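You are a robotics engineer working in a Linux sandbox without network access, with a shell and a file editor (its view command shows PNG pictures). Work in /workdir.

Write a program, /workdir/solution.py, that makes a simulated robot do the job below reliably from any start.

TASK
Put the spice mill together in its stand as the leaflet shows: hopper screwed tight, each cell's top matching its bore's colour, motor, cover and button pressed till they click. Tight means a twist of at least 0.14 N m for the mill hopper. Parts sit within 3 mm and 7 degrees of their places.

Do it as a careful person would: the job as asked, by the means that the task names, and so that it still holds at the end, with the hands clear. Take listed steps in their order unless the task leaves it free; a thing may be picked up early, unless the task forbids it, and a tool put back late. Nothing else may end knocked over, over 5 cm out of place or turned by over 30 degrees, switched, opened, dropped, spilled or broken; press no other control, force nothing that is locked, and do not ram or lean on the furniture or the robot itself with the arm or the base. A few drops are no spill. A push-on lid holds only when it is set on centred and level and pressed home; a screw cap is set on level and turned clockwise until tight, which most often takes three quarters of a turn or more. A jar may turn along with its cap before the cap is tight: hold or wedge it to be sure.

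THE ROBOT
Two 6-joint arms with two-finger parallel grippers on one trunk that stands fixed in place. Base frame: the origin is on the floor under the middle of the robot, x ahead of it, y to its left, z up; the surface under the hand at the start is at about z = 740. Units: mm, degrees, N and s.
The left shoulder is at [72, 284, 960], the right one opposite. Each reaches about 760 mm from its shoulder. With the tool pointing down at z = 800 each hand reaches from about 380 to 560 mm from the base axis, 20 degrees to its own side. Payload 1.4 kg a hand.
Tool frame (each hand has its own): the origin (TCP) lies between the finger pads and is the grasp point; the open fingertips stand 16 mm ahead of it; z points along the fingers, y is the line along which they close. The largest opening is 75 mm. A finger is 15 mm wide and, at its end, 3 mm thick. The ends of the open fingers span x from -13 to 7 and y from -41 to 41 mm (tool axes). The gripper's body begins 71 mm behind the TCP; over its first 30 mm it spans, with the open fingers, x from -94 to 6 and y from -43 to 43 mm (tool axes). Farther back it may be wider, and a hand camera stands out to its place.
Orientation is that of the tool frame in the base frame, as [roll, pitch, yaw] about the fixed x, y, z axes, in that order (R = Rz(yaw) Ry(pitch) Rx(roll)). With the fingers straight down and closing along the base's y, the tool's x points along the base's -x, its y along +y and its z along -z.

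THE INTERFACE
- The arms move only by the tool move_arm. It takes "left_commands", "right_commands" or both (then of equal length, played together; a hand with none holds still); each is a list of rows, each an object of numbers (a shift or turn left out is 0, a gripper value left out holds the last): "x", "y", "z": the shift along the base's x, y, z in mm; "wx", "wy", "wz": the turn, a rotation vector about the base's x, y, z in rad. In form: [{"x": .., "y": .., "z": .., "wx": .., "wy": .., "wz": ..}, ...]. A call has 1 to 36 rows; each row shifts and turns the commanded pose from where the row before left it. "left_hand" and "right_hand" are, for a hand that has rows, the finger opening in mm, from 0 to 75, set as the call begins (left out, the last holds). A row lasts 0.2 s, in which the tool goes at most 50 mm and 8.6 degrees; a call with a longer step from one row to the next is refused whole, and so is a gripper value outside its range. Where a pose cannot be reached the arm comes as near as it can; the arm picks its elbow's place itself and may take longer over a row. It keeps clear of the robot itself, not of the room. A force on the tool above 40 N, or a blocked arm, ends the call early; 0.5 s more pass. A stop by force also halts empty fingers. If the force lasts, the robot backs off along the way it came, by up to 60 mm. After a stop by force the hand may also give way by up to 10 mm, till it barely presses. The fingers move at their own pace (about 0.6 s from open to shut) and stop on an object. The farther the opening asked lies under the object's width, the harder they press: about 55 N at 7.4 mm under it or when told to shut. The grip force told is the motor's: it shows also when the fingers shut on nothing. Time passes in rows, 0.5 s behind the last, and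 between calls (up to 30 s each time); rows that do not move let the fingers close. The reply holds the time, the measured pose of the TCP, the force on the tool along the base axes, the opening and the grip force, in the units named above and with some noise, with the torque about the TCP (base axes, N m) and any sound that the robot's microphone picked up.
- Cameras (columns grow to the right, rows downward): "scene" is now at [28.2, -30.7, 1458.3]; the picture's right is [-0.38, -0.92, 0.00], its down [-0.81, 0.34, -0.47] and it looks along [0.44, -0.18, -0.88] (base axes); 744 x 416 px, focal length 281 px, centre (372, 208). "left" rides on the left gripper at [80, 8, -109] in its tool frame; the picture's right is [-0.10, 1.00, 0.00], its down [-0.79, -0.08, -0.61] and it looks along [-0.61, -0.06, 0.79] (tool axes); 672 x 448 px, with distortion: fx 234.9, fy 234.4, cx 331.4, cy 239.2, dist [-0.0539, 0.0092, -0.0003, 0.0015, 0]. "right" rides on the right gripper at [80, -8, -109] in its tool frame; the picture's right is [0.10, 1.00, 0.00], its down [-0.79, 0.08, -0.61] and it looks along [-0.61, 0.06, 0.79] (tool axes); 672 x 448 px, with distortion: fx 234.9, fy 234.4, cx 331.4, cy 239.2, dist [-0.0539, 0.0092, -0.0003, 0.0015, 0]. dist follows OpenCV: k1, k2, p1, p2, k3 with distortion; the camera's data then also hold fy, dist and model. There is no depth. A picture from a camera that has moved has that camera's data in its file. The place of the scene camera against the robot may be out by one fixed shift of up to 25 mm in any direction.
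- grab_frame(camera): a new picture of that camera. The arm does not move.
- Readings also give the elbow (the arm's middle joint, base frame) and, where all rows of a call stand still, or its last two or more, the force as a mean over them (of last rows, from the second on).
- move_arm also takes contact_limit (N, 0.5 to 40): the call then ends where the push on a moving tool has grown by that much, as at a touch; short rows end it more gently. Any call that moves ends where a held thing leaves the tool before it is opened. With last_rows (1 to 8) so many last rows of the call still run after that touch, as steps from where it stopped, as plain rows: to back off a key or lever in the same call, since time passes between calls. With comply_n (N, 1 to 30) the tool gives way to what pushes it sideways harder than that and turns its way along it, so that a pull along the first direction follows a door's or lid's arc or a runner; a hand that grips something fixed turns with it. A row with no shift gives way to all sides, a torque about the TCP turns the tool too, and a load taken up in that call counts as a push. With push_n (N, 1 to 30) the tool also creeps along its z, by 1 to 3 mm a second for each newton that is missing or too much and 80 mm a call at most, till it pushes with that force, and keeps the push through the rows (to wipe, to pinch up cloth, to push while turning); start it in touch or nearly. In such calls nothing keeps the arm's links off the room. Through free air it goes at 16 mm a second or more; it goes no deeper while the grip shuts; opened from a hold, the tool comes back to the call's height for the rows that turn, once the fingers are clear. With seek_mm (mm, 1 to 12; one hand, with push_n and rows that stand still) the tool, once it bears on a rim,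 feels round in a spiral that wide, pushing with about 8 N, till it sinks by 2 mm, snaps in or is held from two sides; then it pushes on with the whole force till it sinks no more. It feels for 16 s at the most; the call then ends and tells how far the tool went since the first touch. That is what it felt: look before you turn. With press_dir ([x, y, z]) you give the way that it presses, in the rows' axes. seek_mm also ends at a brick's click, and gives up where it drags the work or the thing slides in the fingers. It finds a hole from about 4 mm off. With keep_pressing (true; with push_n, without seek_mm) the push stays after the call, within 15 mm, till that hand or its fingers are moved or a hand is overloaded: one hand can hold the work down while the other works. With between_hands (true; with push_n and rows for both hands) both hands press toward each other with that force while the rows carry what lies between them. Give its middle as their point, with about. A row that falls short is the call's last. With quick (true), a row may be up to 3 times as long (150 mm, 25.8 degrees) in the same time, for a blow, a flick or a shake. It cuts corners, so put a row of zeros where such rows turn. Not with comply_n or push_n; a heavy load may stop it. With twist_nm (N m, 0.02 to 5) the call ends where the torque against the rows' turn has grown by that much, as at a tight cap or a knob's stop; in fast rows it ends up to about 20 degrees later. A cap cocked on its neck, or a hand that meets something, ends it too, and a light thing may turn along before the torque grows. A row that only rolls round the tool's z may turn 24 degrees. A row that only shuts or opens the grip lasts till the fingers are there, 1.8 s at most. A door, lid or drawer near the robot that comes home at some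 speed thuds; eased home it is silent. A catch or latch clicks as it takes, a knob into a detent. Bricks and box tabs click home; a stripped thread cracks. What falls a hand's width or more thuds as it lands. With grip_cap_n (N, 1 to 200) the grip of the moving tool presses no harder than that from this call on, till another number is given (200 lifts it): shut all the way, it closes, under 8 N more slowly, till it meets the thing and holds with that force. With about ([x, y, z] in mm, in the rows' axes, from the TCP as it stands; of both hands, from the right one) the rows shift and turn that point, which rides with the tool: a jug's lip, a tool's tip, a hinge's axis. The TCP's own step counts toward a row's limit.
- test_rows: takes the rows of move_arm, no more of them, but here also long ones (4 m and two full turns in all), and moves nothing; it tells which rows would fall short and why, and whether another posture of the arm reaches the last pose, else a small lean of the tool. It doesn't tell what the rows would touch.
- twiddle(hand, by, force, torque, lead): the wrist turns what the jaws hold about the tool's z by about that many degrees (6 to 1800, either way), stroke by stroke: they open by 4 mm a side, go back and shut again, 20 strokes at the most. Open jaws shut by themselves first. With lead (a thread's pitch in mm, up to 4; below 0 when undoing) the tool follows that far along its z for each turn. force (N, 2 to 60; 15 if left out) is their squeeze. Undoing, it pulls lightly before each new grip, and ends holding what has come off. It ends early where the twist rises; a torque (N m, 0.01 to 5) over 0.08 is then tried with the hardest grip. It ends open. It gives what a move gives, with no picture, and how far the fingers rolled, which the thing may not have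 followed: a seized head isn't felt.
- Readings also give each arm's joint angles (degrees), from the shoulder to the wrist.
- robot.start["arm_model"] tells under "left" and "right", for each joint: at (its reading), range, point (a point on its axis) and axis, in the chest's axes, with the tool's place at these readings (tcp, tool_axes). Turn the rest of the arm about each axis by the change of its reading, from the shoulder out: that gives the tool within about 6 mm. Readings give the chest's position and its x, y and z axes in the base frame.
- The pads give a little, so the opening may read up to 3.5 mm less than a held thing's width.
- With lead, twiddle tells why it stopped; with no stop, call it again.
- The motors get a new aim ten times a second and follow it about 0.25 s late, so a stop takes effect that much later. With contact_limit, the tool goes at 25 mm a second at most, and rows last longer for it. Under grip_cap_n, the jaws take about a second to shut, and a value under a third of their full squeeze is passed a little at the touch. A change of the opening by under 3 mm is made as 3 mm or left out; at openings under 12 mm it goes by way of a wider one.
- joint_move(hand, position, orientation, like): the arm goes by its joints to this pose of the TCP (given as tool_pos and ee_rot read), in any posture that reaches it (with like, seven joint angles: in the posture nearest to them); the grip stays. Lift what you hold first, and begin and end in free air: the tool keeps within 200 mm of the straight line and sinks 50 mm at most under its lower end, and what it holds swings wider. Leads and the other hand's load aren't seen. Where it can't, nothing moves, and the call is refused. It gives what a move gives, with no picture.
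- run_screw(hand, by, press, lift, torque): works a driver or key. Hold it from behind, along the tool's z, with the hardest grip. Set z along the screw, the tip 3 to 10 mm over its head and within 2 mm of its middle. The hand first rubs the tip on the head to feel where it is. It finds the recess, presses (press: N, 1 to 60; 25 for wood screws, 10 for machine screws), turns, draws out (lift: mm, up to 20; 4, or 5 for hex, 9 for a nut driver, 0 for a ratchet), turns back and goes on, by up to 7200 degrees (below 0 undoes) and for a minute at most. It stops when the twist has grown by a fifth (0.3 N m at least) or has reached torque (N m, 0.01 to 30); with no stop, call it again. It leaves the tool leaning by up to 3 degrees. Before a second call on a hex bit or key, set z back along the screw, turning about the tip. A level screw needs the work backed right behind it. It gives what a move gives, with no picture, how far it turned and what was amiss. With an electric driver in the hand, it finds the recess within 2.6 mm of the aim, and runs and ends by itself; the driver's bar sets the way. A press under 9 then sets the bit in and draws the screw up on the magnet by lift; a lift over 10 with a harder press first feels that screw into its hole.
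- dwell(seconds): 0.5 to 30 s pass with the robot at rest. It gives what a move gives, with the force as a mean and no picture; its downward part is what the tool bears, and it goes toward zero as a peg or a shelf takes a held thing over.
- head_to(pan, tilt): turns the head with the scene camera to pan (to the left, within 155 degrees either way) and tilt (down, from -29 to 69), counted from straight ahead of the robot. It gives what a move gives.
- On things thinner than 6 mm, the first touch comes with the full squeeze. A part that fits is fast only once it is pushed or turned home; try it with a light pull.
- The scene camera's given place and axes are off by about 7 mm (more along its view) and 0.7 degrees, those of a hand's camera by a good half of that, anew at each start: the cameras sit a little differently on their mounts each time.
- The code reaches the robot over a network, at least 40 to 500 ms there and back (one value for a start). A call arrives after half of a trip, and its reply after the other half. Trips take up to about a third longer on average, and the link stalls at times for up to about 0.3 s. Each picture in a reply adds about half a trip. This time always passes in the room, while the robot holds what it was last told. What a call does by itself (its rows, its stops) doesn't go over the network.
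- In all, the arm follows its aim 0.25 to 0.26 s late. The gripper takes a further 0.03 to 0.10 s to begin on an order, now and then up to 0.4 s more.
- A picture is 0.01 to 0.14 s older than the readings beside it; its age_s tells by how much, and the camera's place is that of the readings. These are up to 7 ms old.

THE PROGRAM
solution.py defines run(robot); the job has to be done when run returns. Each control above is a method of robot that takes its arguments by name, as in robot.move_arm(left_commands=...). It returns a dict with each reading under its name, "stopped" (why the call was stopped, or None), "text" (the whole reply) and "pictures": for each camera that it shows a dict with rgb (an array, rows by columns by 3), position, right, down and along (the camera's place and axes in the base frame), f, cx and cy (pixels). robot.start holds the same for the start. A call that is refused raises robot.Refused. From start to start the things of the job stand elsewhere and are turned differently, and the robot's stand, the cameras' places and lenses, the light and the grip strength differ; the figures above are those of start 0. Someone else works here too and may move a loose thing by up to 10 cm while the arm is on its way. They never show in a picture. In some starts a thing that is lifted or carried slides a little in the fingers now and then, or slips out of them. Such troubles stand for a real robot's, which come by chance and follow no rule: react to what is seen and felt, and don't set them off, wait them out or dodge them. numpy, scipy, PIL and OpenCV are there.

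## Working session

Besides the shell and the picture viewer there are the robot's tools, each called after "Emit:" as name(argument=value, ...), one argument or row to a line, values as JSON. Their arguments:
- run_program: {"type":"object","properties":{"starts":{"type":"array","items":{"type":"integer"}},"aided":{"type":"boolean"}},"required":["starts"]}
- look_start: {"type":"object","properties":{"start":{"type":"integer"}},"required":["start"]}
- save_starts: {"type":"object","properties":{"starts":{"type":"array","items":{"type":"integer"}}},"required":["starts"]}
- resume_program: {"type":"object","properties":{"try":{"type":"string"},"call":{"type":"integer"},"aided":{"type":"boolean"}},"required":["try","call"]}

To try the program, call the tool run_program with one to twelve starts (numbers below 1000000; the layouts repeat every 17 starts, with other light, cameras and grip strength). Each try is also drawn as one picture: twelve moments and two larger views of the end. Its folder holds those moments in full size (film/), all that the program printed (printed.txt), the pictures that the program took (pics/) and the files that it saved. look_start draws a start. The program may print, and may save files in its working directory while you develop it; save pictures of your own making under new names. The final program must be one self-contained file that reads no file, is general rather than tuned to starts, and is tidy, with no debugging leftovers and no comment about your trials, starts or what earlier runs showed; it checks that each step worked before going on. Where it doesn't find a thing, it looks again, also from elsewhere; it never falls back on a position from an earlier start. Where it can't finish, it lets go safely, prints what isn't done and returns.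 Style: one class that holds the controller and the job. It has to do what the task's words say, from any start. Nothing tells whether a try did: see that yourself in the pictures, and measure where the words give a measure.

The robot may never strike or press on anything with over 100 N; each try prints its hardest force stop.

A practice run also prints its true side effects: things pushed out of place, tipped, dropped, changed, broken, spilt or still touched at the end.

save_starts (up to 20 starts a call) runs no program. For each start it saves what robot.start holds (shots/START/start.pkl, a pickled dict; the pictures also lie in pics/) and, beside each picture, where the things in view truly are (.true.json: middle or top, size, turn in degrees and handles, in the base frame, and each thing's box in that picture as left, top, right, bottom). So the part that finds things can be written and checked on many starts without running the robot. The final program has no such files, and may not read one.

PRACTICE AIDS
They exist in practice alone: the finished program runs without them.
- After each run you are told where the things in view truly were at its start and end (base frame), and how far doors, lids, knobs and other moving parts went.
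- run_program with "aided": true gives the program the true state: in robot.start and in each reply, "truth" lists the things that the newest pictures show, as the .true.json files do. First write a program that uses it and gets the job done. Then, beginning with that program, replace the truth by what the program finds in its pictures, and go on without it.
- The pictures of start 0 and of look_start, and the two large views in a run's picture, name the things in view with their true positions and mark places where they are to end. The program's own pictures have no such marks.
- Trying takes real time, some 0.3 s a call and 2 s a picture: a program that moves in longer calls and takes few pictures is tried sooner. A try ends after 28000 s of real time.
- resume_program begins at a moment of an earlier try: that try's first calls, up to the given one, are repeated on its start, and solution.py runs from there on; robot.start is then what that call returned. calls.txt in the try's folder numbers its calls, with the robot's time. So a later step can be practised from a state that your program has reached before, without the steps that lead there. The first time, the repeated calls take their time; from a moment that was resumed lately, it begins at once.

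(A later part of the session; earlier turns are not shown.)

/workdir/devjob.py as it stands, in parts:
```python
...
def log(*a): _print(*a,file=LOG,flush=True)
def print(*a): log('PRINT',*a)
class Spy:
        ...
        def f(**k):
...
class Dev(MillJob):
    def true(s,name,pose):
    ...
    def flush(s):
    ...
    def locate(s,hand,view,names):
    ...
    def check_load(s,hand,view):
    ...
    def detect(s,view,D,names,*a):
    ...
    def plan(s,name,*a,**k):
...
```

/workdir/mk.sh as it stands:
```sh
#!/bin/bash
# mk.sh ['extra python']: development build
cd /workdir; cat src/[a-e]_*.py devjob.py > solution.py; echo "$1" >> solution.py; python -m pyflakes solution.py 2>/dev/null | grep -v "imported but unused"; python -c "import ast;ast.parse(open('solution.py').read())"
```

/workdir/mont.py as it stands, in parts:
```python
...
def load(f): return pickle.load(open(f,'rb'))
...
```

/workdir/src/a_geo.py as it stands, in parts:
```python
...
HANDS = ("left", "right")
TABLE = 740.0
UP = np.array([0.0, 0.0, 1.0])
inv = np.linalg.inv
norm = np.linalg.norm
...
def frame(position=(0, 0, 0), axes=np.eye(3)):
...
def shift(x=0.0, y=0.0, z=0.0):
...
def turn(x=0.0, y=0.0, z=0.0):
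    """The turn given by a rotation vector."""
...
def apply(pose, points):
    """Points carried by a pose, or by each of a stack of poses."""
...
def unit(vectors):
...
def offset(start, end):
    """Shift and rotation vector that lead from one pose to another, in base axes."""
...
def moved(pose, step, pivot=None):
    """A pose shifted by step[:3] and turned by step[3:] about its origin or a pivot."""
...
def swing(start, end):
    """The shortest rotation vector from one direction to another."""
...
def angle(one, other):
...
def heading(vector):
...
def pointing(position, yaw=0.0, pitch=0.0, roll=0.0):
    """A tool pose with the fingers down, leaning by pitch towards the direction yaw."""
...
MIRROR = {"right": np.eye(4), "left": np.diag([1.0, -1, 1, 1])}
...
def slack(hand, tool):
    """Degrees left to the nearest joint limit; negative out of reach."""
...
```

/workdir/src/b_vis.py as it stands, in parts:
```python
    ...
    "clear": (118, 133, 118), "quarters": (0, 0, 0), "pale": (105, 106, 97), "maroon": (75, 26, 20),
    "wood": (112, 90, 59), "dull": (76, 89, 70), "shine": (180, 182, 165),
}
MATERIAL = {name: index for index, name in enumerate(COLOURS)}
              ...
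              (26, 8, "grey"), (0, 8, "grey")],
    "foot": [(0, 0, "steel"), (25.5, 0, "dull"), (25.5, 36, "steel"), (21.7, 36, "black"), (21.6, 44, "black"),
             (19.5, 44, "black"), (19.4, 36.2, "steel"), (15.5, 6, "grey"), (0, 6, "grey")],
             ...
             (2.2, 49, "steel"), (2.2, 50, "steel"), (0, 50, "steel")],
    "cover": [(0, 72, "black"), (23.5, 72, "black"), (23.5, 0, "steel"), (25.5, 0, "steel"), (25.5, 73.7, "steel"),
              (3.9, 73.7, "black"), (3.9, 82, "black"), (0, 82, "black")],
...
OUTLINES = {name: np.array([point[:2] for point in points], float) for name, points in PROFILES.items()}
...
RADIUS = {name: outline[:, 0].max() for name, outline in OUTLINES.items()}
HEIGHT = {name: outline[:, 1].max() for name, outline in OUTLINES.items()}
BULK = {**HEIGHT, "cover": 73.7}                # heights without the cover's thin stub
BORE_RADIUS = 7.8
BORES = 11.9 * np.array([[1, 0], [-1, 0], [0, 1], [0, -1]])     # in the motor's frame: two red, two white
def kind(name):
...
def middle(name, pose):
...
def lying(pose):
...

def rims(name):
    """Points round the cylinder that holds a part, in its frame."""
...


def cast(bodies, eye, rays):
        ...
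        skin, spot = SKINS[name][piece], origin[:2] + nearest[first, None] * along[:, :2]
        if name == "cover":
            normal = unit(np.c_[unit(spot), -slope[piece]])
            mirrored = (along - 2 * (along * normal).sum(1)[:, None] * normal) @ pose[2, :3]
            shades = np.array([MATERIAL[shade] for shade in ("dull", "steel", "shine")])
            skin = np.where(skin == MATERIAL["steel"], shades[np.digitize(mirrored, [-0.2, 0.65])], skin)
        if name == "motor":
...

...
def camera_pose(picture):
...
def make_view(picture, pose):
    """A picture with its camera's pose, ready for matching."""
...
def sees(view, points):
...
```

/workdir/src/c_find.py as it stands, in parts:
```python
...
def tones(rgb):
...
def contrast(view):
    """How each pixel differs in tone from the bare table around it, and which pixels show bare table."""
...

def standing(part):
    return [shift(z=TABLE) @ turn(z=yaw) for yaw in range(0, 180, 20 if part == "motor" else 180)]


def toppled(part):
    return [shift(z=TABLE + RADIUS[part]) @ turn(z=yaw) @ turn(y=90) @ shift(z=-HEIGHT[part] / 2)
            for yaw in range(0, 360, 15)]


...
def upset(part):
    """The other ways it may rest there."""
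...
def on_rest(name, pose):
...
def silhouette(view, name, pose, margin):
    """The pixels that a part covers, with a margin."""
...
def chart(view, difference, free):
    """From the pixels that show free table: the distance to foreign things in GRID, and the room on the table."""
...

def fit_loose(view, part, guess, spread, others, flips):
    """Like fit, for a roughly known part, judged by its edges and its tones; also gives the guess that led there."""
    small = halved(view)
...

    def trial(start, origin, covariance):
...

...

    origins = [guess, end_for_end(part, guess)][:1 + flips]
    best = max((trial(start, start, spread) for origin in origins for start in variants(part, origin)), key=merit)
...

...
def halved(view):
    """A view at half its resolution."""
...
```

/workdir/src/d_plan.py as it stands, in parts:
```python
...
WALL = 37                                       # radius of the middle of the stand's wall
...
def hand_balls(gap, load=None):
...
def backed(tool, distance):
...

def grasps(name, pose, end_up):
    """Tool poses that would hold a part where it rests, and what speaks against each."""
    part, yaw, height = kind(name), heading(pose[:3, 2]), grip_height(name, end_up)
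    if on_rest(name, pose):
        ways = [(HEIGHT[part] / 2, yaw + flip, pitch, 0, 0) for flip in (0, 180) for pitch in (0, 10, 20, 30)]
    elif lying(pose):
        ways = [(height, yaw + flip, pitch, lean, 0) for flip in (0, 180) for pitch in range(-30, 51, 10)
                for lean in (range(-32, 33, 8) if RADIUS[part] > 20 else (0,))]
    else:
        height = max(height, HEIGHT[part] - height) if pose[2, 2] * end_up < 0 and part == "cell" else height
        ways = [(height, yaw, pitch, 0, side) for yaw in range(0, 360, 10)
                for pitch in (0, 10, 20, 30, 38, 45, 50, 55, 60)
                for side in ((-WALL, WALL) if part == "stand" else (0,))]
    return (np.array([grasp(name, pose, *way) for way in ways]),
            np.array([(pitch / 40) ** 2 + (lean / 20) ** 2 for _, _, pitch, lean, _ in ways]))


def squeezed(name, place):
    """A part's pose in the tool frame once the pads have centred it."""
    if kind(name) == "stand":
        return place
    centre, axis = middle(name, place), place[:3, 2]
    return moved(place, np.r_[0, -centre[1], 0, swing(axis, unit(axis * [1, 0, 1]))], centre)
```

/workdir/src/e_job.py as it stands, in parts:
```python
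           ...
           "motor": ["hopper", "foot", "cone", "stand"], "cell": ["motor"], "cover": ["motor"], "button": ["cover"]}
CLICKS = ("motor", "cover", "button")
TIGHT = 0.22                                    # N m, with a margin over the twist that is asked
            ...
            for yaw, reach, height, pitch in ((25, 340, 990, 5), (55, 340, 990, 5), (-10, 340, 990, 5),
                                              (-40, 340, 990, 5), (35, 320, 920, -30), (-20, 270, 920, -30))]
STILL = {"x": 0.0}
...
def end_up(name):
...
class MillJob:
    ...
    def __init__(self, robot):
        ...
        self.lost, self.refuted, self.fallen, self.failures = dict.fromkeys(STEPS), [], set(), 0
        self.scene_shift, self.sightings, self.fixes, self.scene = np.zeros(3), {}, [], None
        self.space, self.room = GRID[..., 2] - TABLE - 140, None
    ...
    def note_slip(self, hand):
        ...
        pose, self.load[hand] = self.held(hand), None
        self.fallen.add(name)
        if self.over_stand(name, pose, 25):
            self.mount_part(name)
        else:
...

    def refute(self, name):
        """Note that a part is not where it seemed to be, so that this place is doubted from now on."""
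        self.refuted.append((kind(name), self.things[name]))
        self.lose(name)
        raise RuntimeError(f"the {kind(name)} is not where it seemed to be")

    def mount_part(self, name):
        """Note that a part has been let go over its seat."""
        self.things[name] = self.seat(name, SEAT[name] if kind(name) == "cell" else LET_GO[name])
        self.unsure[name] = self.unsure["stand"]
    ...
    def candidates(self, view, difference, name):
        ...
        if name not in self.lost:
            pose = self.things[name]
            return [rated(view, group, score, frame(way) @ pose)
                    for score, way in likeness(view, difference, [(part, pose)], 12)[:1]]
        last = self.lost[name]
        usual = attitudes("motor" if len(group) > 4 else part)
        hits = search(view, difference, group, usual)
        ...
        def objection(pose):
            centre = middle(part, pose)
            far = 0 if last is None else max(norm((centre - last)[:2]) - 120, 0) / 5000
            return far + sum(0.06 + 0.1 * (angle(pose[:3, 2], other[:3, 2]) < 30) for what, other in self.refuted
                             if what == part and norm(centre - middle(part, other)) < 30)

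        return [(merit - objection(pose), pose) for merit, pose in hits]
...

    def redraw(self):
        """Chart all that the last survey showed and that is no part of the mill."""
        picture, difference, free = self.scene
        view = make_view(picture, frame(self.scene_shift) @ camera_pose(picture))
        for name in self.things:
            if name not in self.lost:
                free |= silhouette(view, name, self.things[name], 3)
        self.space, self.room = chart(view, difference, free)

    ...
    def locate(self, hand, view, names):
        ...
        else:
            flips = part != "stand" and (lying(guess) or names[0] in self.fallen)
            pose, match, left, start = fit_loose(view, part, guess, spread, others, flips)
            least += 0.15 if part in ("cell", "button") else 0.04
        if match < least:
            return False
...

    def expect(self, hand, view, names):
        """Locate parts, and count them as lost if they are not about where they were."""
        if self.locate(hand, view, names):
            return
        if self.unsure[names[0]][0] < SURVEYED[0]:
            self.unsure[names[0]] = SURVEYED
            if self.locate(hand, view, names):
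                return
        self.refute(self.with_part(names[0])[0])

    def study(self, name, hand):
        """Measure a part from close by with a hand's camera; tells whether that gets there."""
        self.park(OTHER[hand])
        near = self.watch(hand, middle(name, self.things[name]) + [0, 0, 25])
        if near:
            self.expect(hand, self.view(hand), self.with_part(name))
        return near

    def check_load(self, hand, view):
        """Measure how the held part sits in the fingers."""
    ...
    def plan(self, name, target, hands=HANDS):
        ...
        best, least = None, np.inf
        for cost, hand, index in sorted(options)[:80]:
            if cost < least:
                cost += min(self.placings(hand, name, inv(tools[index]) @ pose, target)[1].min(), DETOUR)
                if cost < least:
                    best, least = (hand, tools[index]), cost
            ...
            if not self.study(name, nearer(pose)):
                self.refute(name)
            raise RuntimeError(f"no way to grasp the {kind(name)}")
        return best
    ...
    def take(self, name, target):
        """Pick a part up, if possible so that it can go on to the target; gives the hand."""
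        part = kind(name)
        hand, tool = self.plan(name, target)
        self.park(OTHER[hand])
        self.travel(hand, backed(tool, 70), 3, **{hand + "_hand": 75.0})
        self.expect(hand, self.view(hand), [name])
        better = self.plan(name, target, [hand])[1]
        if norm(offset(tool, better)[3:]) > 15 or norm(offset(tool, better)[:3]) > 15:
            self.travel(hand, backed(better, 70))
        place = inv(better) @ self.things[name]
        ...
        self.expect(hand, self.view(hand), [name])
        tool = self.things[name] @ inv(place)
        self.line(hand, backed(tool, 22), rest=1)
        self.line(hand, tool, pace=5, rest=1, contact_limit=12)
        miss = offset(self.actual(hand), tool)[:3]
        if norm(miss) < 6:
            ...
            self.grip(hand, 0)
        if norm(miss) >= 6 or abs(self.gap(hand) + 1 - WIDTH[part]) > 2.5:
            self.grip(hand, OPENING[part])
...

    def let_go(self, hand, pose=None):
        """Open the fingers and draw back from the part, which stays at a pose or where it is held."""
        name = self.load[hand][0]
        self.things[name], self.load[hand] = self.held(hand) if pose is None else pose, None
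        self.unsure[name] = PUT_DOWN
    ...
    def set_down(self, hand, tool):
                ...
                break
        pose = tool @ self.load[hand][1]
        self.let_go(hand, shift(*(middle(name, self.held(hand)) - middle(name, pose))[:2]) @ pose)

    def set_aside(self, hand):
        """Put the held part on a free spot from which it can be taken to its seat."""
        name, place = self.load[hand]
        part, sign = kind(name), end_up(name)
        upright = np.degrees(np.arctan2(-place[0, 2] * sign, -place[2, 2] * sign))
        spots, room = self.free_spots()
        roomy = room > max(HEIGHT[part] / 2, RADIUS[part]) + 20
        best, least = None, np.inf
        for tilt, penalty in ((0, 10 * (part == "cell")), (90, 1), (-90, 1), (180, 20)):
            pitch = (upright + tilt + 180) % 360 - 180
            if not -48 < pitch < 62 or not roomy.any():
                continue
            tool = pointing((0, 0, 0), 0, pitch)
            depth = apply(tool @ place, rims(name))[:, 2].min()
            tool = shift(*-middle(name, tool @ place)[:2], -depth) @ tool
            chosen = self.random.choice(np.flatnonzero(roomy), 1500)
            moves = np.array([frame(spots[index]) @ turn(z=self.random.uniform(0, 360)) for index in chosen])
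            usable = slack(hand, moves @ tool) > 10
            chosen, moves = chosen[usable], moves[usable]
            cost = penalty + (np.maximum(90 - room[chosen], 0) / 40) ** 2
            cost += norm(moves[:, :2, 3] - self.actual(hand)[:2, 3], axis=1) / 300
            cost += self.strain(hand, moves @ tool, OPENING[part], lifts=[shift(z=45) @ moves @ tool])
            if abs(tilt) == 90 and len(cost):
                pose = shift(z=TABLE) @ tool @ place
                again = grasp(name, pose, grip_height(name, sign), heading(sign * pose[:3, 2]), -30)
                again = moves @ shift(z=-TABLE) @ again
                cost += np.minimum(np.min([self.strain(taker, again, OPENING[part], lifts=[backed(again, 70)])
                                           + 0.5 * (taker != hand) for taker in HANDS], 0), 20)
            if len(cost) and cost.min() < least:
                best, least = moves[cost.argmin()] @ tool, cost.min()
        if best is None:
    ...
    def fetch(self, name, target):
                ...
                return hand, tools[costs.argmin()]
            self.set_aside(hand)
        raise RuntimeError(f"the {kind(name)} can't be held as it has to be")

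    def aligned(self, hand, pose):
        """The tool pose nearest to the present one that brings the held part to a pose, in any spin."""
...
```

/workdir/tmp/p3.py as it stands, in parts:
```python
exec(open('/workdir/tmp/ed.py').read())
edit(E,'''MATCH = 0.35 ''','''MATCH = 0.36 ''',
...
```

```bash
cd /workdir && python - <<'EOF'
exec(open('/workdir/tmp/ed.py').read())
# ---- appearance
edit(B,'''"wood": (112, 90, 59), "dull": (76, 89, 70), "shine": (180, 182, 165),''','''"wood": (112, 90, 59), "mirror": (0, 0, 0), "dull": (76, 89, 70), "shine": (180, 182, 165),''',
'''(25.5, 0, "dull"), (25.5, 36''','''(25.5, 0, "mirror"), (25.5, 36''',
'''(23.5, 0, "steel"), (25.5, 0, "steel"), (25.5, 73.7, "steel"),''','''(23.5, 0, "mirror"), (25.5, 0, "mirror"), (25.5, 73.7, "mirror"),''',
'''        if name == "cover":
''','''        if name in ("foot", "cover"):
''','skin == MATERIAL["steel"], shades','skin == MATERIAL["mirror"], shades',
'''def rims(name):''','''def lowest(name, pose):
    """The height of a part's lowest point."""
    radii, heights = OUTLINES[kind(name)].T
    return pose[2, 3] + (heights * pose[2, 2] - radii * norm(pose[:2, 2])).min()


def settled(name, pose):
    """How a part that is let go in about this pose comes to rest on the table."""
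    axis = pose[:3, 2]
    rest = unit(axis * [1, 1, 0]) - SLOPE.get(name, 0) * UP if lying(pose) else np.sign(axis[2]) * UP
    pose = moved(pose, np.r_[0, 0, 0, swing(axis, rest)], middle(name, pose))
    return shift(z=TABLE - lowest(name, pose)) @ pose


def rims(name):''','BORE_RADIUS = 7.8','''SLOPE = {"cone": 0.155, "motor": 0.055}         # of the axis, when the part lies on its side
BORE_RADIUS = 7.8''')
method(C,'toppled','''def toppled(part):
    return [settled(part, turn(z=yaw) @ turn(y=90) @ shift(z=-HEIGHT[part] / 2)) for yaw in range(0, 360, 15)]
''')
edit(C,'''def standing(part):''','''def changes(before, after):
    """Which pixels differ between two views from the same place."""
    one, other = (tones(cv2.GaussianBlur(view.rgb, (0, 0), 1.2)) for view in (before, after))
    difference = other - one
    return norm(difference - np.median(difference, (0, 1)), axis=2) > 0.11


def standing(part):''')
# ---- grasps
method(D,'grip_height','''def grip_height(name, pose, end_up):
    """Where on its axis a part in a pose is held, if its top (end_up 1) or its bottom (-1) is to point up."""
    part = kind(name)
    height = GRIP_HEIGHT[part] if end_up > 0 else HEIGHT[part] - GRIP_HEIGHT[part]
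    if lying(pose):
        return HEIGHT[part] / 2 if part == "button" or on_rest(name, pose) else height
    return height if pose[2, 2] * end_up > 0 else HEIGHT[part] - height


def attitude(pose, end_up):
    """0 if a part stands as it has to in the end, 1 if it lies, 2 if it stands on its head."""
    return 1 if lying(pose) else 0 if pose[2, 2] * end_up > 0 else 2
''')
method(D,'grasps','''def grasps(name, pose, end_up):
    """Tool poses that would hold a part where it rests, and what speaks against each."""
    part, yaw = kind(name), heading(pose[:3, 2])
    if on_rest(name, pose):
        ways = [(yaw + flip, pitch, 0, 0) for flip in (0, 180) for pitch in (0, 10, 20, 30)]
    elif lying(pose):
        ways = [(yaw + flip, pitch, lean, 0) for flip in (0, 180) for pitch in (-40, *range(-30, 41, 10), 45, 50)
                for lean in (range(-32, 33, 8) if RADIUS[part] > 10 and part != "cone" else (0,))]
    else:
        ways = [(yaw, pitch, 0, side) for yaw in range(0, 360, 10)
                for pitch in (-40, -20, 0, 10, 20, 30, 38, 45, 50, 55, 60)
                for side in ((-WALL, WALL) if part == "stand" else (0,))]
    return (np.array([grasp(name, pose, grip_height(name, pose, end_up), *way) for way in ways]),
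            np.array([(pitch / 40) ** 2 + (lean / 20) ** 2 for _, pitch, lean, _ in ways]))


def landings(name, place):
    """Tool poses that set a part, held as place, down at the origin: one for each attitude that the hand can give it."""
    upright, balls, tools = np.degrees(np.arctan2(-place[0, 2], -place[2, 2])), hand_balls(OPENING[kind(name)]), []
    for exact in (upright + np.arange(4) * 90 + 180) % 360 - 180:
        if -52 < exact < 60:
            tool = pointing((0, 0, 0), 0, np.clip(exact, -42, 50))
            rise = -lowest(name, tool @ place)
            drop = max(1 - rise - (apply(tool, balls[:, :3])[:, 2] - balls[:, 3]).min(), 0)
            tools += [shift(*-middle(name, tool @ place)[:2], rise + drop) @ tool] * int(drop < 8)
    return tools
''')
# ---- the job
edit(E,'''self.scene_shift, self.sightings, self.fixes, self.scene = np.zeros(3), {}, [], None''',
'''self.scene_shift, self.sightings, self.fixes = np.zeros(3), {}, []
        self.scene = self.first_scene = None''',
'''(35, 320, 920, -30), (-20, 270, 920, -30))]''','''(40, 330, 900, -15), (-15, 280, 900, -15))]''',
'''    def refute(self, name):
        """Note that a part is not where it seemed to be, so that this place is doubted from now on."""
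        self.refuted.append((kind(name), self.things[name]))
        self.lose(name)
        raise RuntimeError(f"the {kind(name)} is not where it seemed to be")
''','''    def refute(self, name):
        """Note that a part is not where it seemed to be, so that this place is doubted from now on."""
        self.refuted.append((kind(name), self.things[name]))
        self.lose(name)

    def rough(self, name):
        """Whether a part's pose is known only from afar."""
        return self.unsure[name][0] >= SURVEYED[0]
''',
'''            far = 0 if last is None else max(norm((centre - last)[:2]) - 120, 0) / 5000
            return far + sum(0.06 + 0.1 * (angle(pose[:3, 2], other[:3, 2]) < 30) for what, other in self.refuted
                             if what == part and norm(centre - middle(part, other)) < 30)
''','''            doubt = sum(0.02 + 0.14 * (angle(pose[:3, 2], other[:3, 2]) < 30) for what, other in self.refuted
                        if what == part and norm(centre - middle(part, other)) < 30)
            if last is None:
                return doubt
            pixels = self.scene.novelty[silhouette(scene, part, pose, 1)]
            novelty = max(pixels.sum() / max(pixels.size, 1), -1 if name in self.fallen else 0)
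            return doubt + max(norm((centre - last)[:2]) - 150, 0) / 5000 - 0.18 * novelty
''','''        last = self.lost[name]
        usual''','''        last, scene = self.lost[name], self.scene_view(self.scene)
        usual''')
method(E,'survey','''    def scene_view(self, scene):
        return make_view(scene.picture, frame(self.scene_shift) @ camera_pose(scene.picture))

    def survey(self, wanted):
        """With the arms out of the way, find the parts on the table and chart what else stands there."""
        for hand in HANDS:
            self.park(hand)
        scene = SimpleNamespace(picture=self.picture("scene"), clutter=False)
        view, earlier, first = self.scene_view(scene), self.scene or scene, self.first_scene or scene
        scene.difference, scene.free = contrast(view)
        changed = changes(self.scene_view(first), view)
        scene.novelty = 1.0 * (changed & ~scene.free) - (first.clutter & ~changed)
        self.scene, self.first_scene = scene, first
        changed = changes(self.scene_view(earlier), view)
        stirred = []
        for name, pose in self.things.items():
            mask = silhouette(view, name, pose, 1)
            if name in self.built or self.over_stand(name, pose) or changed[mask].sum() <= 0.08 * mask.sum():
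                view.blind[mask] |= "stand" not in self.lost or name not in self.built
            else:
                stirred.append(name)
        self.detect(view, scene.difference, stirred, 0.08)
        self.detect(view, scene.difference, [name for name, last in self.lost.items()
                                             if last is None or name == wanted or name in stirred])
        if wanted in self.lost:
            self.detect(view, scene.difference, [wanted], 0.1)
        self.redraw()
        scene.clutter = ~scene.free
''')
method(E,'redraw','''    def redraw(self):
        """Chart all that the last survey showed and that is not known to be a part of the mill."""
        view = self.scene_view(self.scene)
        for name, pose in self.things.items():
            if name not in self.lost and not (name in self.fallen and self.rough(name)):
                self.scene.free |= silhouette(view, name, pose, 3)
        self.space, self.room = chart(view, self.scene.difference, self.scene.free)
''')
method(E,'find','''    def scan(self, view, name):
        """Search a hand camera's view for a lost part."""
        view = halved(view)
        difference = contrast(view)[0]
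        for other, pose in self.things.items():
            if other not in self.lost and sees(view, middle(other, pose)):
                view.blind[silhouette(view, other, pose, 1)] = 1
        self.detect(view, difference, [name], 0.01 * min(self.failures, 8))

    def find(self, name):
        """Look for a part that is not where it was: from the head, then with the hands from several places."""
        self.survey(name)
        last = self.lost.get(name)
        stations = [(hand, shift(*self.random.uniform(-30, 30, 2)) @ MIRROR[hand] @ tool @ MIRROR[hand])
                    for tool in LOOKOUTS for hand in HANDS]
        if last is not None:
            stations.sort(key=lambda station: norm(apply(station[1], [-100, 0, 200]) - last))
        for hand, tool in stations:
            if name in self.lost:
                self.park(OTHER[hand])
                if np.isfinite(self.strain(hand, tool[None], 75)[0]):
                    self.travel(hand, tool, 4)
                    self.scan(self.view(hand), name)
        if name in self.lost:
            self.lost[name] = np.array([450.0, 0, TABLE]) if last is None else last
            raise RuntimeError(f"the {kind(name)} is nowhere to be seen")
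        self.redraw()
''')
edit(E,'''            flips = part != "stand" and (lying(guess) or names[0] in self.fallen)
            pose, match, left, start = fit_loose(view, part, guess, spread, others, flips)
            least += 0.15 if part in ("cell", "button") else 0.04
''','''            flips = part != "stand" and (lying(guess) or names[0] in self.fallen)
            pose, match, left, start = fit_loose(view, part, guess, spread, others, self.rough(names[0]), flips)
            least += 0.16 if part in ("cell", "button", "motor") else 0.1 if names[0] in self.fallen else 0.04
''')
edit(C,'def fit_loose(view, part, guess, spread, others, flips):','def fit_loose(view, part, guess, spread, others, rough, flips):',
'"""Like fit, for a roughly known part,','"""Like fit, for a part on the table,',
'''    origins = [guess,''','''    if not rough:
        return trial(guess, guess, spread)
    origins = [guess,''')
method(E,'expect','''    def expect(self, hand, view, names):
        """Locate parts; if they are not about where they were, search the view, and else count them as lost."""
        if self.locate(hand, view, names):
            return
        name = self.with_part(names[0])[0]
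        if not self.rough(names[0]):
            self.unsure[names[0]] = FALLEN if name in self.fallen else SURVEYED
            if self.locate(hand, view, names):
                return
        self.refute(name)
        if name not in self.built:
            self.scan(view, name)
            if name not in self.lost:
                if self.locate(hand, view, names):
                    return
                self.refute(name)
        raise RuntimeError(f"the {kind(name)} is not where it seemed to be")
''')
method(E,'study','''    def study(self, name, hand):
        """Measure a part from close by with a hand's camera; tells whether that gets there."""
        self.park(OTHER[hand])
        near = self.watch(hand, middle(name, self.things[name]) + [0, 0, 25], slant=32 if name == "stand" else 15)
        if near:
            self.expect(hand, self.view(hand), self.with_part(name))
            self.redraw()
        return near
''')
edit(E,'''        for cost, hand, index in sorted(options)[:80]:
            if cost < least:
                cost += min(self.placings(hand, name, inv(tools[index]) @ pose, target)[1].min(), DETOUR)
''','''        for cost, hand, index in sorted(options)[:150]:
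            if cost < least:
                place = inv(tools[index]) @ pose
                stuck = name not in LONG and all(attitude(tool @ place, end_up(name)) >= attitude(pose, end_up(name))
                                                 for tool in landings(name, place))
                cost += min(self.placings(hand, name, place, target)[1].min(), DETOUR + 8 * stuck)
''','''                self.refute(name)
            raise RuntimeError(f"no way''','''                self.refute(name)
            raise RuntimeError(f"no way''',
'''stuck = name not in LONG and all(attitude(tool @ place, end_up(name)) >= attitude(pose, end_up(name))
                                                 for tool in landings(name, place))''','''stuck = now > (kind(name) in LONG) and all(attitude(tool @ place, end_up(name)) >= now
                                                           for tool in landings(name, place))''',
'''        pose = self.things[name]
        skip =''','''        pose = self.things[name]
        now = attitude(pose, end_up(name))
        skip =''',
'''CLICKS = (''','''LONG = ("cell", "cover")                        # these go from lying on the table straight to their seats
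CLICKS = (''',
'''        part = kind(name)
        hand, tool = self.plan(name, target)
''','''        part = kind(name)
        if name in self.fallen and self.rough(name):
            first = nearer(self.things[name])
            if not any(self.study(name, hand) for hand in (first, OTHER[first])):
                self.refute(name)
                raise RuntimeError(f"the {part} is out of reach")
        hand, tool = self.plan(name, target)
''','''        tool = self.things[name] @ inv(place)
''','''        tool = self.things[name] @ inv(place)
        if abs(offset(better, tool)).max() > 12:
            raise RuntimeError(f"the {part} is not quite where it seemed to be")
''',
'''        if norm(miss) >= 6 or abs(self.gap(hand) + 1 - WIDTH[part]) > 2.5:''','''        if norm(miss) >= 6 or not -3.5 < self.gap(hand) - WIDTH[part] < 1.5 + 4 * (part == "motor"):''',
'''        pose = tool @ self.load[hand][1]
        self.let_go(hand, shift(*(middle(name, self.held(hand)) - middle(name, pose))[:2]) @ pose)
''','''        self.let_go(hand, settled(name, self.held(hand)))
''','''    def let_go(self, hand, pose=None):
        """Open the fingers and draw back from the part, which stays at a pose or where it is held."""''','''    def let_go(self, hand, pose):
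        """Open the fingers and draw back from the part, which stays at a pose."""''',
'self.held(hand) if pose is None else pose, None','pose, None',
'''            self.fallen.add(name)
            self.set_aside(hand)
''','''            self.set_aside(hand)
            self.fallen.add(name)
            self.unsure[name] = SURVEYED
''')
method(E,'set_aside','''    def set_aside(self, hand):
        """Put the held part on a free spot, as nearly upright as can be, from which it can be taken further."""
        name, place = self.load[hand]
        part, sign = kind(name), end_up(name)
        spots, room = self.free_spots()
        roomy = np.flatnonzero(room > min(max(HEIGHT[part] / 2, RADIUS[part]) + 20, room.max() - 10))
        best, least = None, np.inf
        for tool in landings(name, place):
            chosen = self.random.choice(roomy, 1500)
            moves = np.array([frame(spots[index]) @ turn(z=self.random.uniform(0, 360)) for index in chosen])
            usable = slack(hand, moves @ tool) > 8
            chosen, moves, pose = chosen[usable], moves[usable], shift(z=TABLE) @ tool @ place
            if not usable.any():
                continue
            cost = (10 * (part == "cell"), 1 if part in LONG else 8, 30)[attitude(pose, sign)]
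            cost += (np.maximum(90 - room[chosen], 0) / 40) ** 2
            cost += norm(moves[:, :2, 3] - self.actual(hand)[:2, 3], axis=1) / 300
            cost += self.strain(hand, moves @ tool, OPENING[part], lifts=[shift(z=45) @ moves @ tool])
            if lying(pose):
                again = grasp(name, settled(name, pose), grip_height(name, pose, sign), heading(sign * pose[:3, 2]),
                              -30 if part in LONG else 45)
                again = moves @ shift(z=-TABLE) @ again
                cost += np.minimum(np.min([self.strain(taker, again, OPENING[part], lifts=[backed(again, 70)])
                                           + 0.5 * (taker != hand) for taker in HANDS], 0), 20)
            if cost.min() < least:
                best, least = moves[cost.argmin()] @ tool, cost.min()
        if best is None:
            raise RuntimeError(f"no place to set the {part} down")
        self.set_down(hand, best)
''')
EOF
python - <<'EOF'
exec(open('/workdir/dev.py').read())
print([round(float(slack('right',t))) for t in LOOKOUTS])
for name in ('foot','cone','hopper','motor','button','cell0','cover'):
    part=kind(name); out=[]
    for label,P in (('lie',toppled(part)[0]),('inv',upset(part)[0])):
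        P=shift(400,0)@P; s=label+':'
        for flip in (0,180)[:1+(label=='lie')]:
          for pitch in (-40,-30,40,45,50):
            T=grasp(name,P,grip_height(name,P,1),flip,pitch); b=hand_balls(OPENING[part]); c=(apply(T,b[:,:3])[:,2]-b[:,3]).min()-TABLE+2
            if c>.5: s+=' %d/%d>%s'%(flip,pitch,''.join(str(attitude(t@inv(T)@P,1)) for t in landings(name,inv(T)@P)))
        out.append(s)
    print(name,*out)
EOF
```

```text
[11, 11, 11, 11, 7, 14]
foot lie: 0/-40>01 0/-30>1 0/40>21 0/45>21 0/50>21 180/-40>12 180/-30>1 180/40>01 180/45>01 180/50>01 inv: 0/-40>21 0/-30>2 0/40>12 0/45>12 0/50>12
cone lie: 0/-40>01 0/-30>1 0/40>21 0/45>21 0/50>21 180/-40>12 180/-30>12 180/40>1 180/45>1 180/50>01 inv: 0/-40>21 0/-30>2 0/40>12 0/45>12 0/50>12
hopper lie: 0/-40>01 0/-30>1 0/40>21 0/45>21 0/50>21 180/-40>12 180/-30>1 180/40>01 180/45>01 180/50>01 inv: 0/-40>21 0/-30>2 0/40>12 0/45>12 0/50>12
motor lie: 0/-40>01 0/-30>1 0/40>21 0/45>21 0/50>21 180/-40>12 180/-30>12 180/40>1 180/45>01 180/50>01 inv: 0/-40>21 0/-30>2 0/40>12 0/45>12 0/50>12
button lie: 0/-40>01 0/-30>1 0/40>21 0/45>21 0/50>21 180/-40>12 180/-30>1 180/40>01 180/45>01 180/50>01 inv: 0/-40>21 0/-30>2 0/40>12 0/45>12 0/50>12
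cell0 lie: 0/-40>01 0/-30>1 0/40>21 0/45>21 0/50>21 180/-40>12 180/-30>1 180/40>01 180/45>01 180/50>01 inv: 0/-40>21 0/-30>2 0/40>12 0/45>12 0/50>12
cover lie: 0/-40>01 0/-30>1 0/40>21 0/45>21 0/50>21 180/-40>12 180/-30>1 180/40>01 180/45>01 180/50>01 inv: 0/-40>21 0/-30>2 0/40>12 0/45>12 0/50>12
```

```bash
cd /workdir && cat > tmp/drop.py <<'EOF'
PARTS=globals().get('PARTS',['button','foot','hopper','cone','motor','cell0','cover','cell2','button'])
def go(s):
    rng=np.random.default_rng(int(abs(s.robot.start['left_tool_pos'][0]*10+s.robot.start['right_tool_pos'][1]*1000))+globals().get('SEED',0))
    if not s.attempt(s.do,'stand'): return
    def target(name):
        P=s.things['stand']@shift(z=LET_GO[kind(name)]); return P if end_up(name)>0 else P@shift(z=50)@turn(x=180)
    def get(name,check):
        s.step=name; s.flush(); tag=f'{name}_{s.robot.n}'
        pickle.dump({k:v for k,v in s.__dict__.items() if k not in ('robot','do','top')}|dict(n=s.robot.n),open(f'state_{tag}.pkl','wb')); log('STEP',tag)
        try:
            if name not in s.lost and not any(s.load.values()): s.survey(name)
            if not check:
                if name in s.lost: s.find(name)
                if not any(s.load.values()): s.take(name,target(name))
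                return
            hand,tool=s.fetch(name,target(name)); s.travel(hand,shift(z=45)@tool,3); s.check_load(hand,s.view(hand))
            t=s.true(name,s.held(hand)); good=t and abs(t['tilt']-90+90*end_up(name))<8 and norm(middle(name,s.held(hand))-t['centre'])<20
            log('RESULT',name,'ok' if good else 'BAD',s.failures,t and t['tilt'])
        except RuntimeError: log('   AT',' < '.join(f.name for f in traceback.extract_tb(__import__('sys').exc_info()[2])[:0:-1])); raise
    def drop(name):
        hand=next(h for h in HANDS if s.load[h])
        for _ in range(300):
            a=s.actual(hand); p=np.array([rng.uniform(300,600),rng.uniform(-220,220),740+rng.uniform(90,170)])
            T=moved(a,np.r_[p-a[:3,3],0,0,bearing(hand,p)-bearing(hand,a[:3,3])]); T=moved(T,np.r_[0,0,0,rng.normal(0,22,3)])
            if norm(p[:2]-s.things['stand'][:2,3])>90 and s.strain(hand,T[None],75)[0]<2: break
        s.travel(hand,T); log('DROP',name,p.round())
        s.play(hand,[shift(*rng.normal(0,8,2),3)@s.read(hand)],2,**{hand+'_hand':75.})
        try: s.note_slip(hand)
        except RuntimeError: pass
    bad=set()
    for name in PARTS:
        if name in bad: continue
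        s.top=lambda: LET_GO[kind(name)]+10
        if not (s.attempt(get,name,False) and s.attempt(lambda: any(s.load.values()) and drop(name)) and s.attempt(get,name,True)): log('RESULT',name,'FAILED'); bad.add(name)
        s.attempt(s.withdraw)
Dev.run=go
EOF
cat > ds.py <<'EOF'
import sys,glob,re,pickle,numpy as np
N={'foot':'mill foot','cone':'grinding cone','hopper':'mill hopper','motor':'motor unit','cell':'battery cell','cover':'mill cover','button':'mill button'}
for d in sorted(glob.glob(f'/workdir/runs/{sys.argv[1]}*')):
    print('==',d.split('/')[-1]); out=''; on=False; tb=False; msgs=[]
    for l in open(d+'/log.txt'):
        l=re.sub(r' +',' ',l.strip())
        if l.startswith('#'):
            c=l.split()[0]
            if 'leant' in l: out+=' LEANT'+c
            elif 'force' in l.lower() and 'contact_limit' not in l: out+=' FORCE'+c
            if on==1 and 'grab scene' in l:
                T=[t for t in pickle.load(open(d+'/scene%03d.pkl'%int(l.split()[-1]),'rb'))[1] or [] if t['name']==N[kn] and (kn!='cell' or t['centre'][2]!=755)]
                t=min(T,key=lambda t:np.linalg.norm(np.array(t['centre'])-p)) if T else None
                out+=' (%d,%d,%d t%d)'%(*t['centre'],t['tilt']) if t else ' (?)'; on=2
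        elif l.startswith('DROP'): kn=l.split()[1].rstrip('0123'); p=np.array(l.split('[')[1].strip(']').split(),float); out+=' | '+kn+c; on=1
        elif l.startswith('load') and on: out+='+'
        elif l.startswith('DETECT') and ' hand ' in l: out+='d'
        elif l.startswith('PRINT') and 'Trouble' in l:
            m=l.split(':',1)[1]; k=next((b for a,b in (('slipped','slip'),('not quite','quite'),('seemed','refute'),('nowhere','nowhere'),('no way to','nograsp'),('no free','noway'),('no room','noroom'),('not close','noclose'),("can't be held",'canthold'),('not get','notget'),('no place','noplace'),('reach','reach')) if a in m),m)
            out+=' !'+k+(c if k not in out[out.rfind('|'):] else '')
        elif l.startswith('RESULT'): out+=' '+' '.join(l.split()[2:3])+(' '+l.split()[-1] if 'BAD' in l else ''); on=False
        elif l.startswith('Traceback'): tb=True
        elif l.startswith('END'): out+=' '+l
        elif tb and not l.startswith(('locate','load')): msgs.append(l)
    print(re.sub(r'( !\w+)(\1)+',lambda m:m.group(1)+'*%d'%(len(m.group(0))//len(m.group(1))),out),*msgs[-4:])
EOF
./mk.sh "$(cat tmp/drop.py)"
```

```text
(no output)
```

Emit:
run_program(
  starts=[2,12,13,15],
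  aided=true,
)

```text
start 2: the program ran to its end; ended at 4563 s after 1756 calls; force stops 0; side effects: none; picture: runs/042_start2/film.png
truly, at the start (base frame, mm): mill stand middle [632.0, 31.0, 751.0], turned -50.0 degrees; mill foot middle [489.0, 76.0, 762.0], turned 12.0 degrees; grinding cone middle [398.0, 95.0, 773.0], turned -33.0 degrees; battery cell middle [454.0, -63.0, 755.0], turned -86.0 degrees; battery cell middle [456.0, -97.0, 755.0], turned -86.0 degrees; battery cell middle [459.0, -131.0, 755.0], turned -86.0 degrees; battery cell middle [461.0, -165.0, 755.0], turned -86.0 degrees; mill hopper middle [481.0, 167.0, 760.0], turned 43.0 degrees; motor unit middle [596.0, -182.0, 769.0], turned -134.0 degrees; mill cover middle [599.0, 160.0, 765.0], turned 168.0 degrees; mill button middle [283.0, 137.0, 747.0], turned -101.0 degrees; cell rest middle [457.0, -114.0, 747.0], turned -86.0 degrees; whipping paddle middle [480.0, -335.0, 769.0], turned -75.0 degrees; drive spindle middle [450.0, -433.0, 777.0], turned -90.0 degrees; paddle knob middle [450.0, -500.0, 748.0], turned 180.0 degrees; processor lid middle [650.0, -315.0, 765.0], turned 180.0 degrees
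truly, at the end (base frame, mm): mill stand middle [324.0, -44.0, 751.0], turned -64.0 degrees; mill foot middle [478.0, 35.0, 762.0], turned 6.0 degrees; grinding cone middle [402.0, -292.0, 751.0], turned 137.0 degrees; battery cell middle [454.0, -63.0, 755.0], turned -86.0 degrees; battery cell middle [252.0, -118.0, 747.0], turned -81.0 degrees; battery cell middle [691.0, -276.0, 757.0], turned -87.0 degrees; battery cell middle [461.0, -165.0, 755.0], turned -86.0 degrees; mill hopper middle [294.0, -189.0, 760.0], turned -37.0 degrees; motor unit middle [324.0, -346.0, 764.0], turned 25.0 degrees; mill cover middle [706.0, 15.0, 765.0], turned 0.0 degrees; mill button middle [346.0, 88.0, 747.0], turned -176.0 degrees; food pusher middle [450.0, -569.0, 767.0], turned -90.0 degrees; drive spindle middle [454.0, -430.0, 777.0], turned -90.0 degrees; paddle knob middle [450.0, -500.0, 748.0], turned 180.0 degrees
built 1

start 12: the program did not end by itself; ended at 1744 s after 431 calls; force stops 0; side effects: none; picture: runs/042_start12/film.png
truly, at the start (base frame, mm): mill stand middle [641.0, 20.0, 751.0], turned 3.0 degrees; mill foot middle [529.0, -4.0, 762.0], turned 18.0 degrees; grinding cone middle [481.0, 154.0, 773.0], turned 94.0 degrees; battery cell middle [470.0, -108.0, 755.0], turned -77.0 degrees; battery cell middle [477.0, -141.0, 755.0], turned -77.0 degrees; battery cell middle [485.0, -175.0, 755.0], turned -77.0 degrees; battery cell middle [492.0, -208.0, 755.0], turned -77.0 degrees; mill hopper middle [556.0, 212.0, 760.0], turned -50.0 degrees; motor unit middle [629.0, -143.0, 769.0], turned -161.0 degrees; mill cover middle [372.0, -58.0, 765.0], turned 10.0 degrees; mill button middle [392.0, 150.0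, 747.0], turned -117.0 degrees; cell rest middle [481.0, -158.0, 747.0], turned -77.0 degrees; whipping paddle middle [480.0, -385.0, 769.0], turned -75.0 degrees; drive spindle middle [450.0, -483.0, 777.0], turned -90.0 degrees
truly, at the end (base frame, mm):

start 13: the program ran to its end; ended at 5115 s after 1879 calls; force stops 0; side effects: none; picture: runs/042_start13/film.png
truly, at the start (base frame, mm): mill stand middle [568.0, 47.0, 751.0], turned -78.0 degrees; mill foot middle [582.0, 258.0, 762.0], turned 116.0 degrees; grinding cone middle [473.0, 157.0, 773.0], turned -72.0 degrees; battery cell middle [462.0, -70.0, 755.0], turned -95.0 degrees; battery cell middle [460.0, -104.0, 755.0], turned -95.0 degrees; battery cell middle [457.0, -138.0, 755.0], turned -95.0 degrees; battery cell middle [454.0, -172.0, 755.0], turned -95.0 degrees; mill hopper middle [379.0, 196.0, 760.0], turned 131.0 degrees; motor unit middle [691.0, 32.0, 769.0], turned 151.0 degrees; mill cover middle [611.0, -127.0, 765.0], turned 15.0 degrees; mill button middle [343.0, 47.0, 747.0], turned -1.0 degrees; cell rest middle [458.0, -121.0, 747.0], turned -95.0 degrees; whipping paddle middle [480.0, -385.0, 769.0], turned -75.0 degrees; drive spindle middle [450.0, -483.0, 777.0], turned -90.0 degrees
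truly, at the end (base frame, mm): mill stand middle [322.0, -62.0, 751.0], turned -133.0 degrees; mill foot middle [427.0, -316.0, 766.0], turned -76.0 degrees; grinding cone middle [680.0, -24.0, 751.0], turned -137.0 degrees; battery cell middle [443.0, 1.0, 755.0], turned -102.0 degrees; battery cell middle [544.0, -289.0, 747.0], turned -85.0 degrees; battery cell middle [640.0, -2.0, 747.0], turned 2.0 degrees; battery cell middle [452.0, -104.0, 755.0], turned -102.0 degrees; mill hopper middle [244.0, 48.0, 766.0], turned 13.0 degrees; motor unit middle [327.0, -182.0, 764.0], turned -48.0 degrees; mill cover middle [412.0, 176.0, 766.0], turned 73.0 degrees; mill button middle [419.0, 37.0, 747.0], turned 93.0 degrees; cell rest middle [460.0, -54.0, 747.0], turned -102.0 degrees; spice mill leaflet middle [842.0, 40.0, 873.0], turned -91.0 degrees; drive spindle middle [450.0, -483.0, 777.0], turned -90.0 degrees; food pusher middle [450.0, -619.0, 767.0], turned -90.0 degrees; paddle knob middle [450.0, -550.0, 748.0], turned 180.0 degrees
    output = tuple(x.copy() for x in output)
                   ~~~~~~^^
numpy._core._exceptions._ArrayMemoryError: Unable to allocate 36.2 GiB for an array with shape (37464, 129664) and data type float64

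built 1

start 15: the program ran to its end; ended at 4798 s after 1017 calls; force stops 0; side effects: ml hopper on the floor; picture: runs/042_start15/film.png
truly, at the start (base frame, mm): mill stand middle [599.0, 17.0, 751.0], turned 24.0 degrees; mill foot middle [358.0, 119.0, 762.0], turned -8.0 degrees; grinding cone middle [404.0, -98.0, 773.0], turned 178.0 degrees; battery cell middle [481.0, 38.0, 755.0], turned -91.0 degrees; battery cell middle [480.0, 4.0, 755.0], turned -91.0 degrees; battery cell middle [480.0, -30.0, 755.0], turned -91.0 degrees; battery cell middle [479.0, -64.0, 755.0], turned -91.0 degrees; mill hopper middle [613.0, 186.0, 760.0], turned 139.0 degrees; motor unit middle [484.0, -195.0, 769.0], turned 114.0 degrees; mill cover middle [633.0, -220.0, 765.0], turned -24.0 degrees; mill button middle [427.0, -277.0, 747.0], turned -108.0 degrees; cell rest middle [480.0, -13.0, 747.0], turned -91.0 degrees; whipping paddle middle [480.0, -385.0, 769.0], turned -75.0 degrees; drive spindle middle [450.0, -483.0, 777.0], turned -90.0 degrees; processor lid middle [650.0, -365.0, 765.0], turned 180.0 degrees; paddle knob middle [450.0, -550.0, 748.0], turned 180.0 degrees
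truly, at the end (base frame, mm): mill stand middle [318.0, -24.0, 751.0], turned -11.0 degrees; mill foot middle [316.0, 115.0, 762.0], turned -115.0 degrees; grinding cone middle [473.0, -193.0, 751.0], turned 80.0 degrees; battery cell middle [359.0, 209.0, 747.0], turned -36.0 degrees; battery cell middle [479.0, 6.0, 755.0], turned -90.0 degrees; battery cell middle [278.0, -180.0, 747.0], turned 70.0 degrees; battery cell middle [479.0, -62.0, 755.0], turned -90.0 degrees; mill hopper middle [890.0, 988.0, 26.0], turned 142.0 degrees; motor unit middle [524.0, 149.0, 769.0], turned 102.0 degrees; mill cover middle [730.0, -270.0, 765.0], turned -174.0 degrees; mill button middle [655.0, 147.0, 747.0], turned 171.0 degrees; drive spindle middle [450.0, -483.0, 777.0], turned -90.0 degrees; food pusher middle [450.0, -619.0, 767.0], turned -90.0 degrees; paddle knob middle [450.0, -550.0, 748.0], turned 180.0 degrees
built 1
```

```bash
cd /workdir && python ds.py 042
```

```text
== 042_start12
 | button#41 (414,216,752 t90)++ BAD 178 | foot#77 (?) !reach#80 !reachd !refute#86 !reachd !refutedd !reachddd*2dddddd !reachdddd !nograsp#152d !refuteddddd*2dd+ !noclose#219dddddddddd !nowhere#246ddd !reach FAILED | hopper#271 (?)d !refute#276++++ BAD None | cone#347 (?) !nograsp#354 !nograsp*13 FAILED | motor#419 (?) !reach#422 !reach*3d
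== 042_start13
 | button#46 (233,200,747 t0) !noclose#60 !noclose++ ok | foot#107 (427,-316,766 t90) !reach#110 !reachd !refute#114 !reachdddddd !refutedddddddddddd !nowhere#162dddddddddddd !nowhereddddddd !reachdddddddddddd !nowheredddddddddddd*2 !nowhereddddddddddd*2d !nowhereddddd !refute FAILED | hopper#401 (510,144,760 t180)+++ ok | cone#456 (439,153,751 t99)++++ !canthold#527++++ !canthold++++ !canthold++++ !canthold++++ !canthold++++ !canthold++++ !canthold++++ !canthold++++ !canthold++++ !canthold++++ !canthold++++ !canthold++++ !canthold++++ !canthold FAILED | motor#1459 (521,-84,764 t94)++ ok !noclose#1495 !noclose*13 FAILED | cover#1657 (183,232,752 t180) !reach#1660 !reach*4d !reach*2dddd !refute#1678dddd !reachddd*2 !reachdd*2d !nograsp#1724ddd !reach FAILED | cell#1745 (640,-2,747 t90) !noclose#1759 !noclose*4d !noclose*4 END real 5090 cpu 1655 output = tuple(x.copy() for x in output) ~~~~~~^^ numpy._core._exceptions._ArrayMemoryError: Unable to allocate 36.2 GiB for an array with shape (37464, 129664) and data type float64 
== 042_start15
 | button#44 (653,152,747 t180)d !refute#49d !refuted*7 !refute !nograsp#108 !nograsp*4 FAILED | foot#139 (695,35,762 t0) !nograsp#146 !nograsp++ ok | hopper#184 (890,988,26 t90)ddddd !reach#200dddddddddddd !nowhere#233dddddddddddd !nowheredddd !reachdddddddddddd !nowhereddddddddddd*2d !nowhereddddddddddd*2d !nowheredddddddddddd*2 !nowheredddd !refute#535dddddddddddd !nowheredddddddddddd !nowhere FAILED | cone#617 (487,-158,751 t99) !nograsp#624 !nograsp*13 FAILED | motor#691 (524,149,769 t0) !reach#694 !reachd !refute#698 !reachd !refutedd*3dd !refuteddd*2ddddddd !refutedddd*2dddddddd !nowhere#810dddddddddddd !nowheredddd !reach FAILED | cell#867 (342,164,747 t90)++ BAD 9 | cover#904 (730,-270,765 t90) !reach#907 !reach*2d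 !reachdd !refute#918d !reach*3d !reachd*2ddd !reachdd*2 !refutedd !reach FAILED | cell#977 (313,-109,747 t90)+++ ok END real 5197 cpu 2201
== 042_start2
 | button#44 (491,-306,752 t90)+ !noclose#73+ !noclose*4++ BAD 178 | foot#179 (357,132,762 t0)++ ok | hopper#218 (535,70,760 t0)++ ok | cone#258 (606,-93,773 t0) !reach#261 !noclose#272++++ !canthold#346++++ !canthold++++ !canthold++++ !canthold++++ !canthold++++ !canthold++++ !canthold++++ !canthold++++ !canthold++++ !canthold++++ !canthold+++ !noclose FAILED | motor#1139 (600,-206,764 t94)++++ !canthold#1208++++ !canthold++++ BAD 1 | cell#1352 (349,-165,747 t90)++ ok | cover#1388 (706,15,765 t90) !reach#1391ddd !reach*2ddddd !reachdddddddddddd !nowhere#1445dddd !refute#1457dddd !reachdd*2ddd !reachd*2dd !reachdddddddddddd !nowhereddddd !reachddddddd !reach FAILED | cell#1576 (691,-276,757 t90) !nograsp#1583 !nograsp*13 FAILED | button#1670 (478,226,747 t0)+d+d+d++ ok END real 4325 cpu 1036
```

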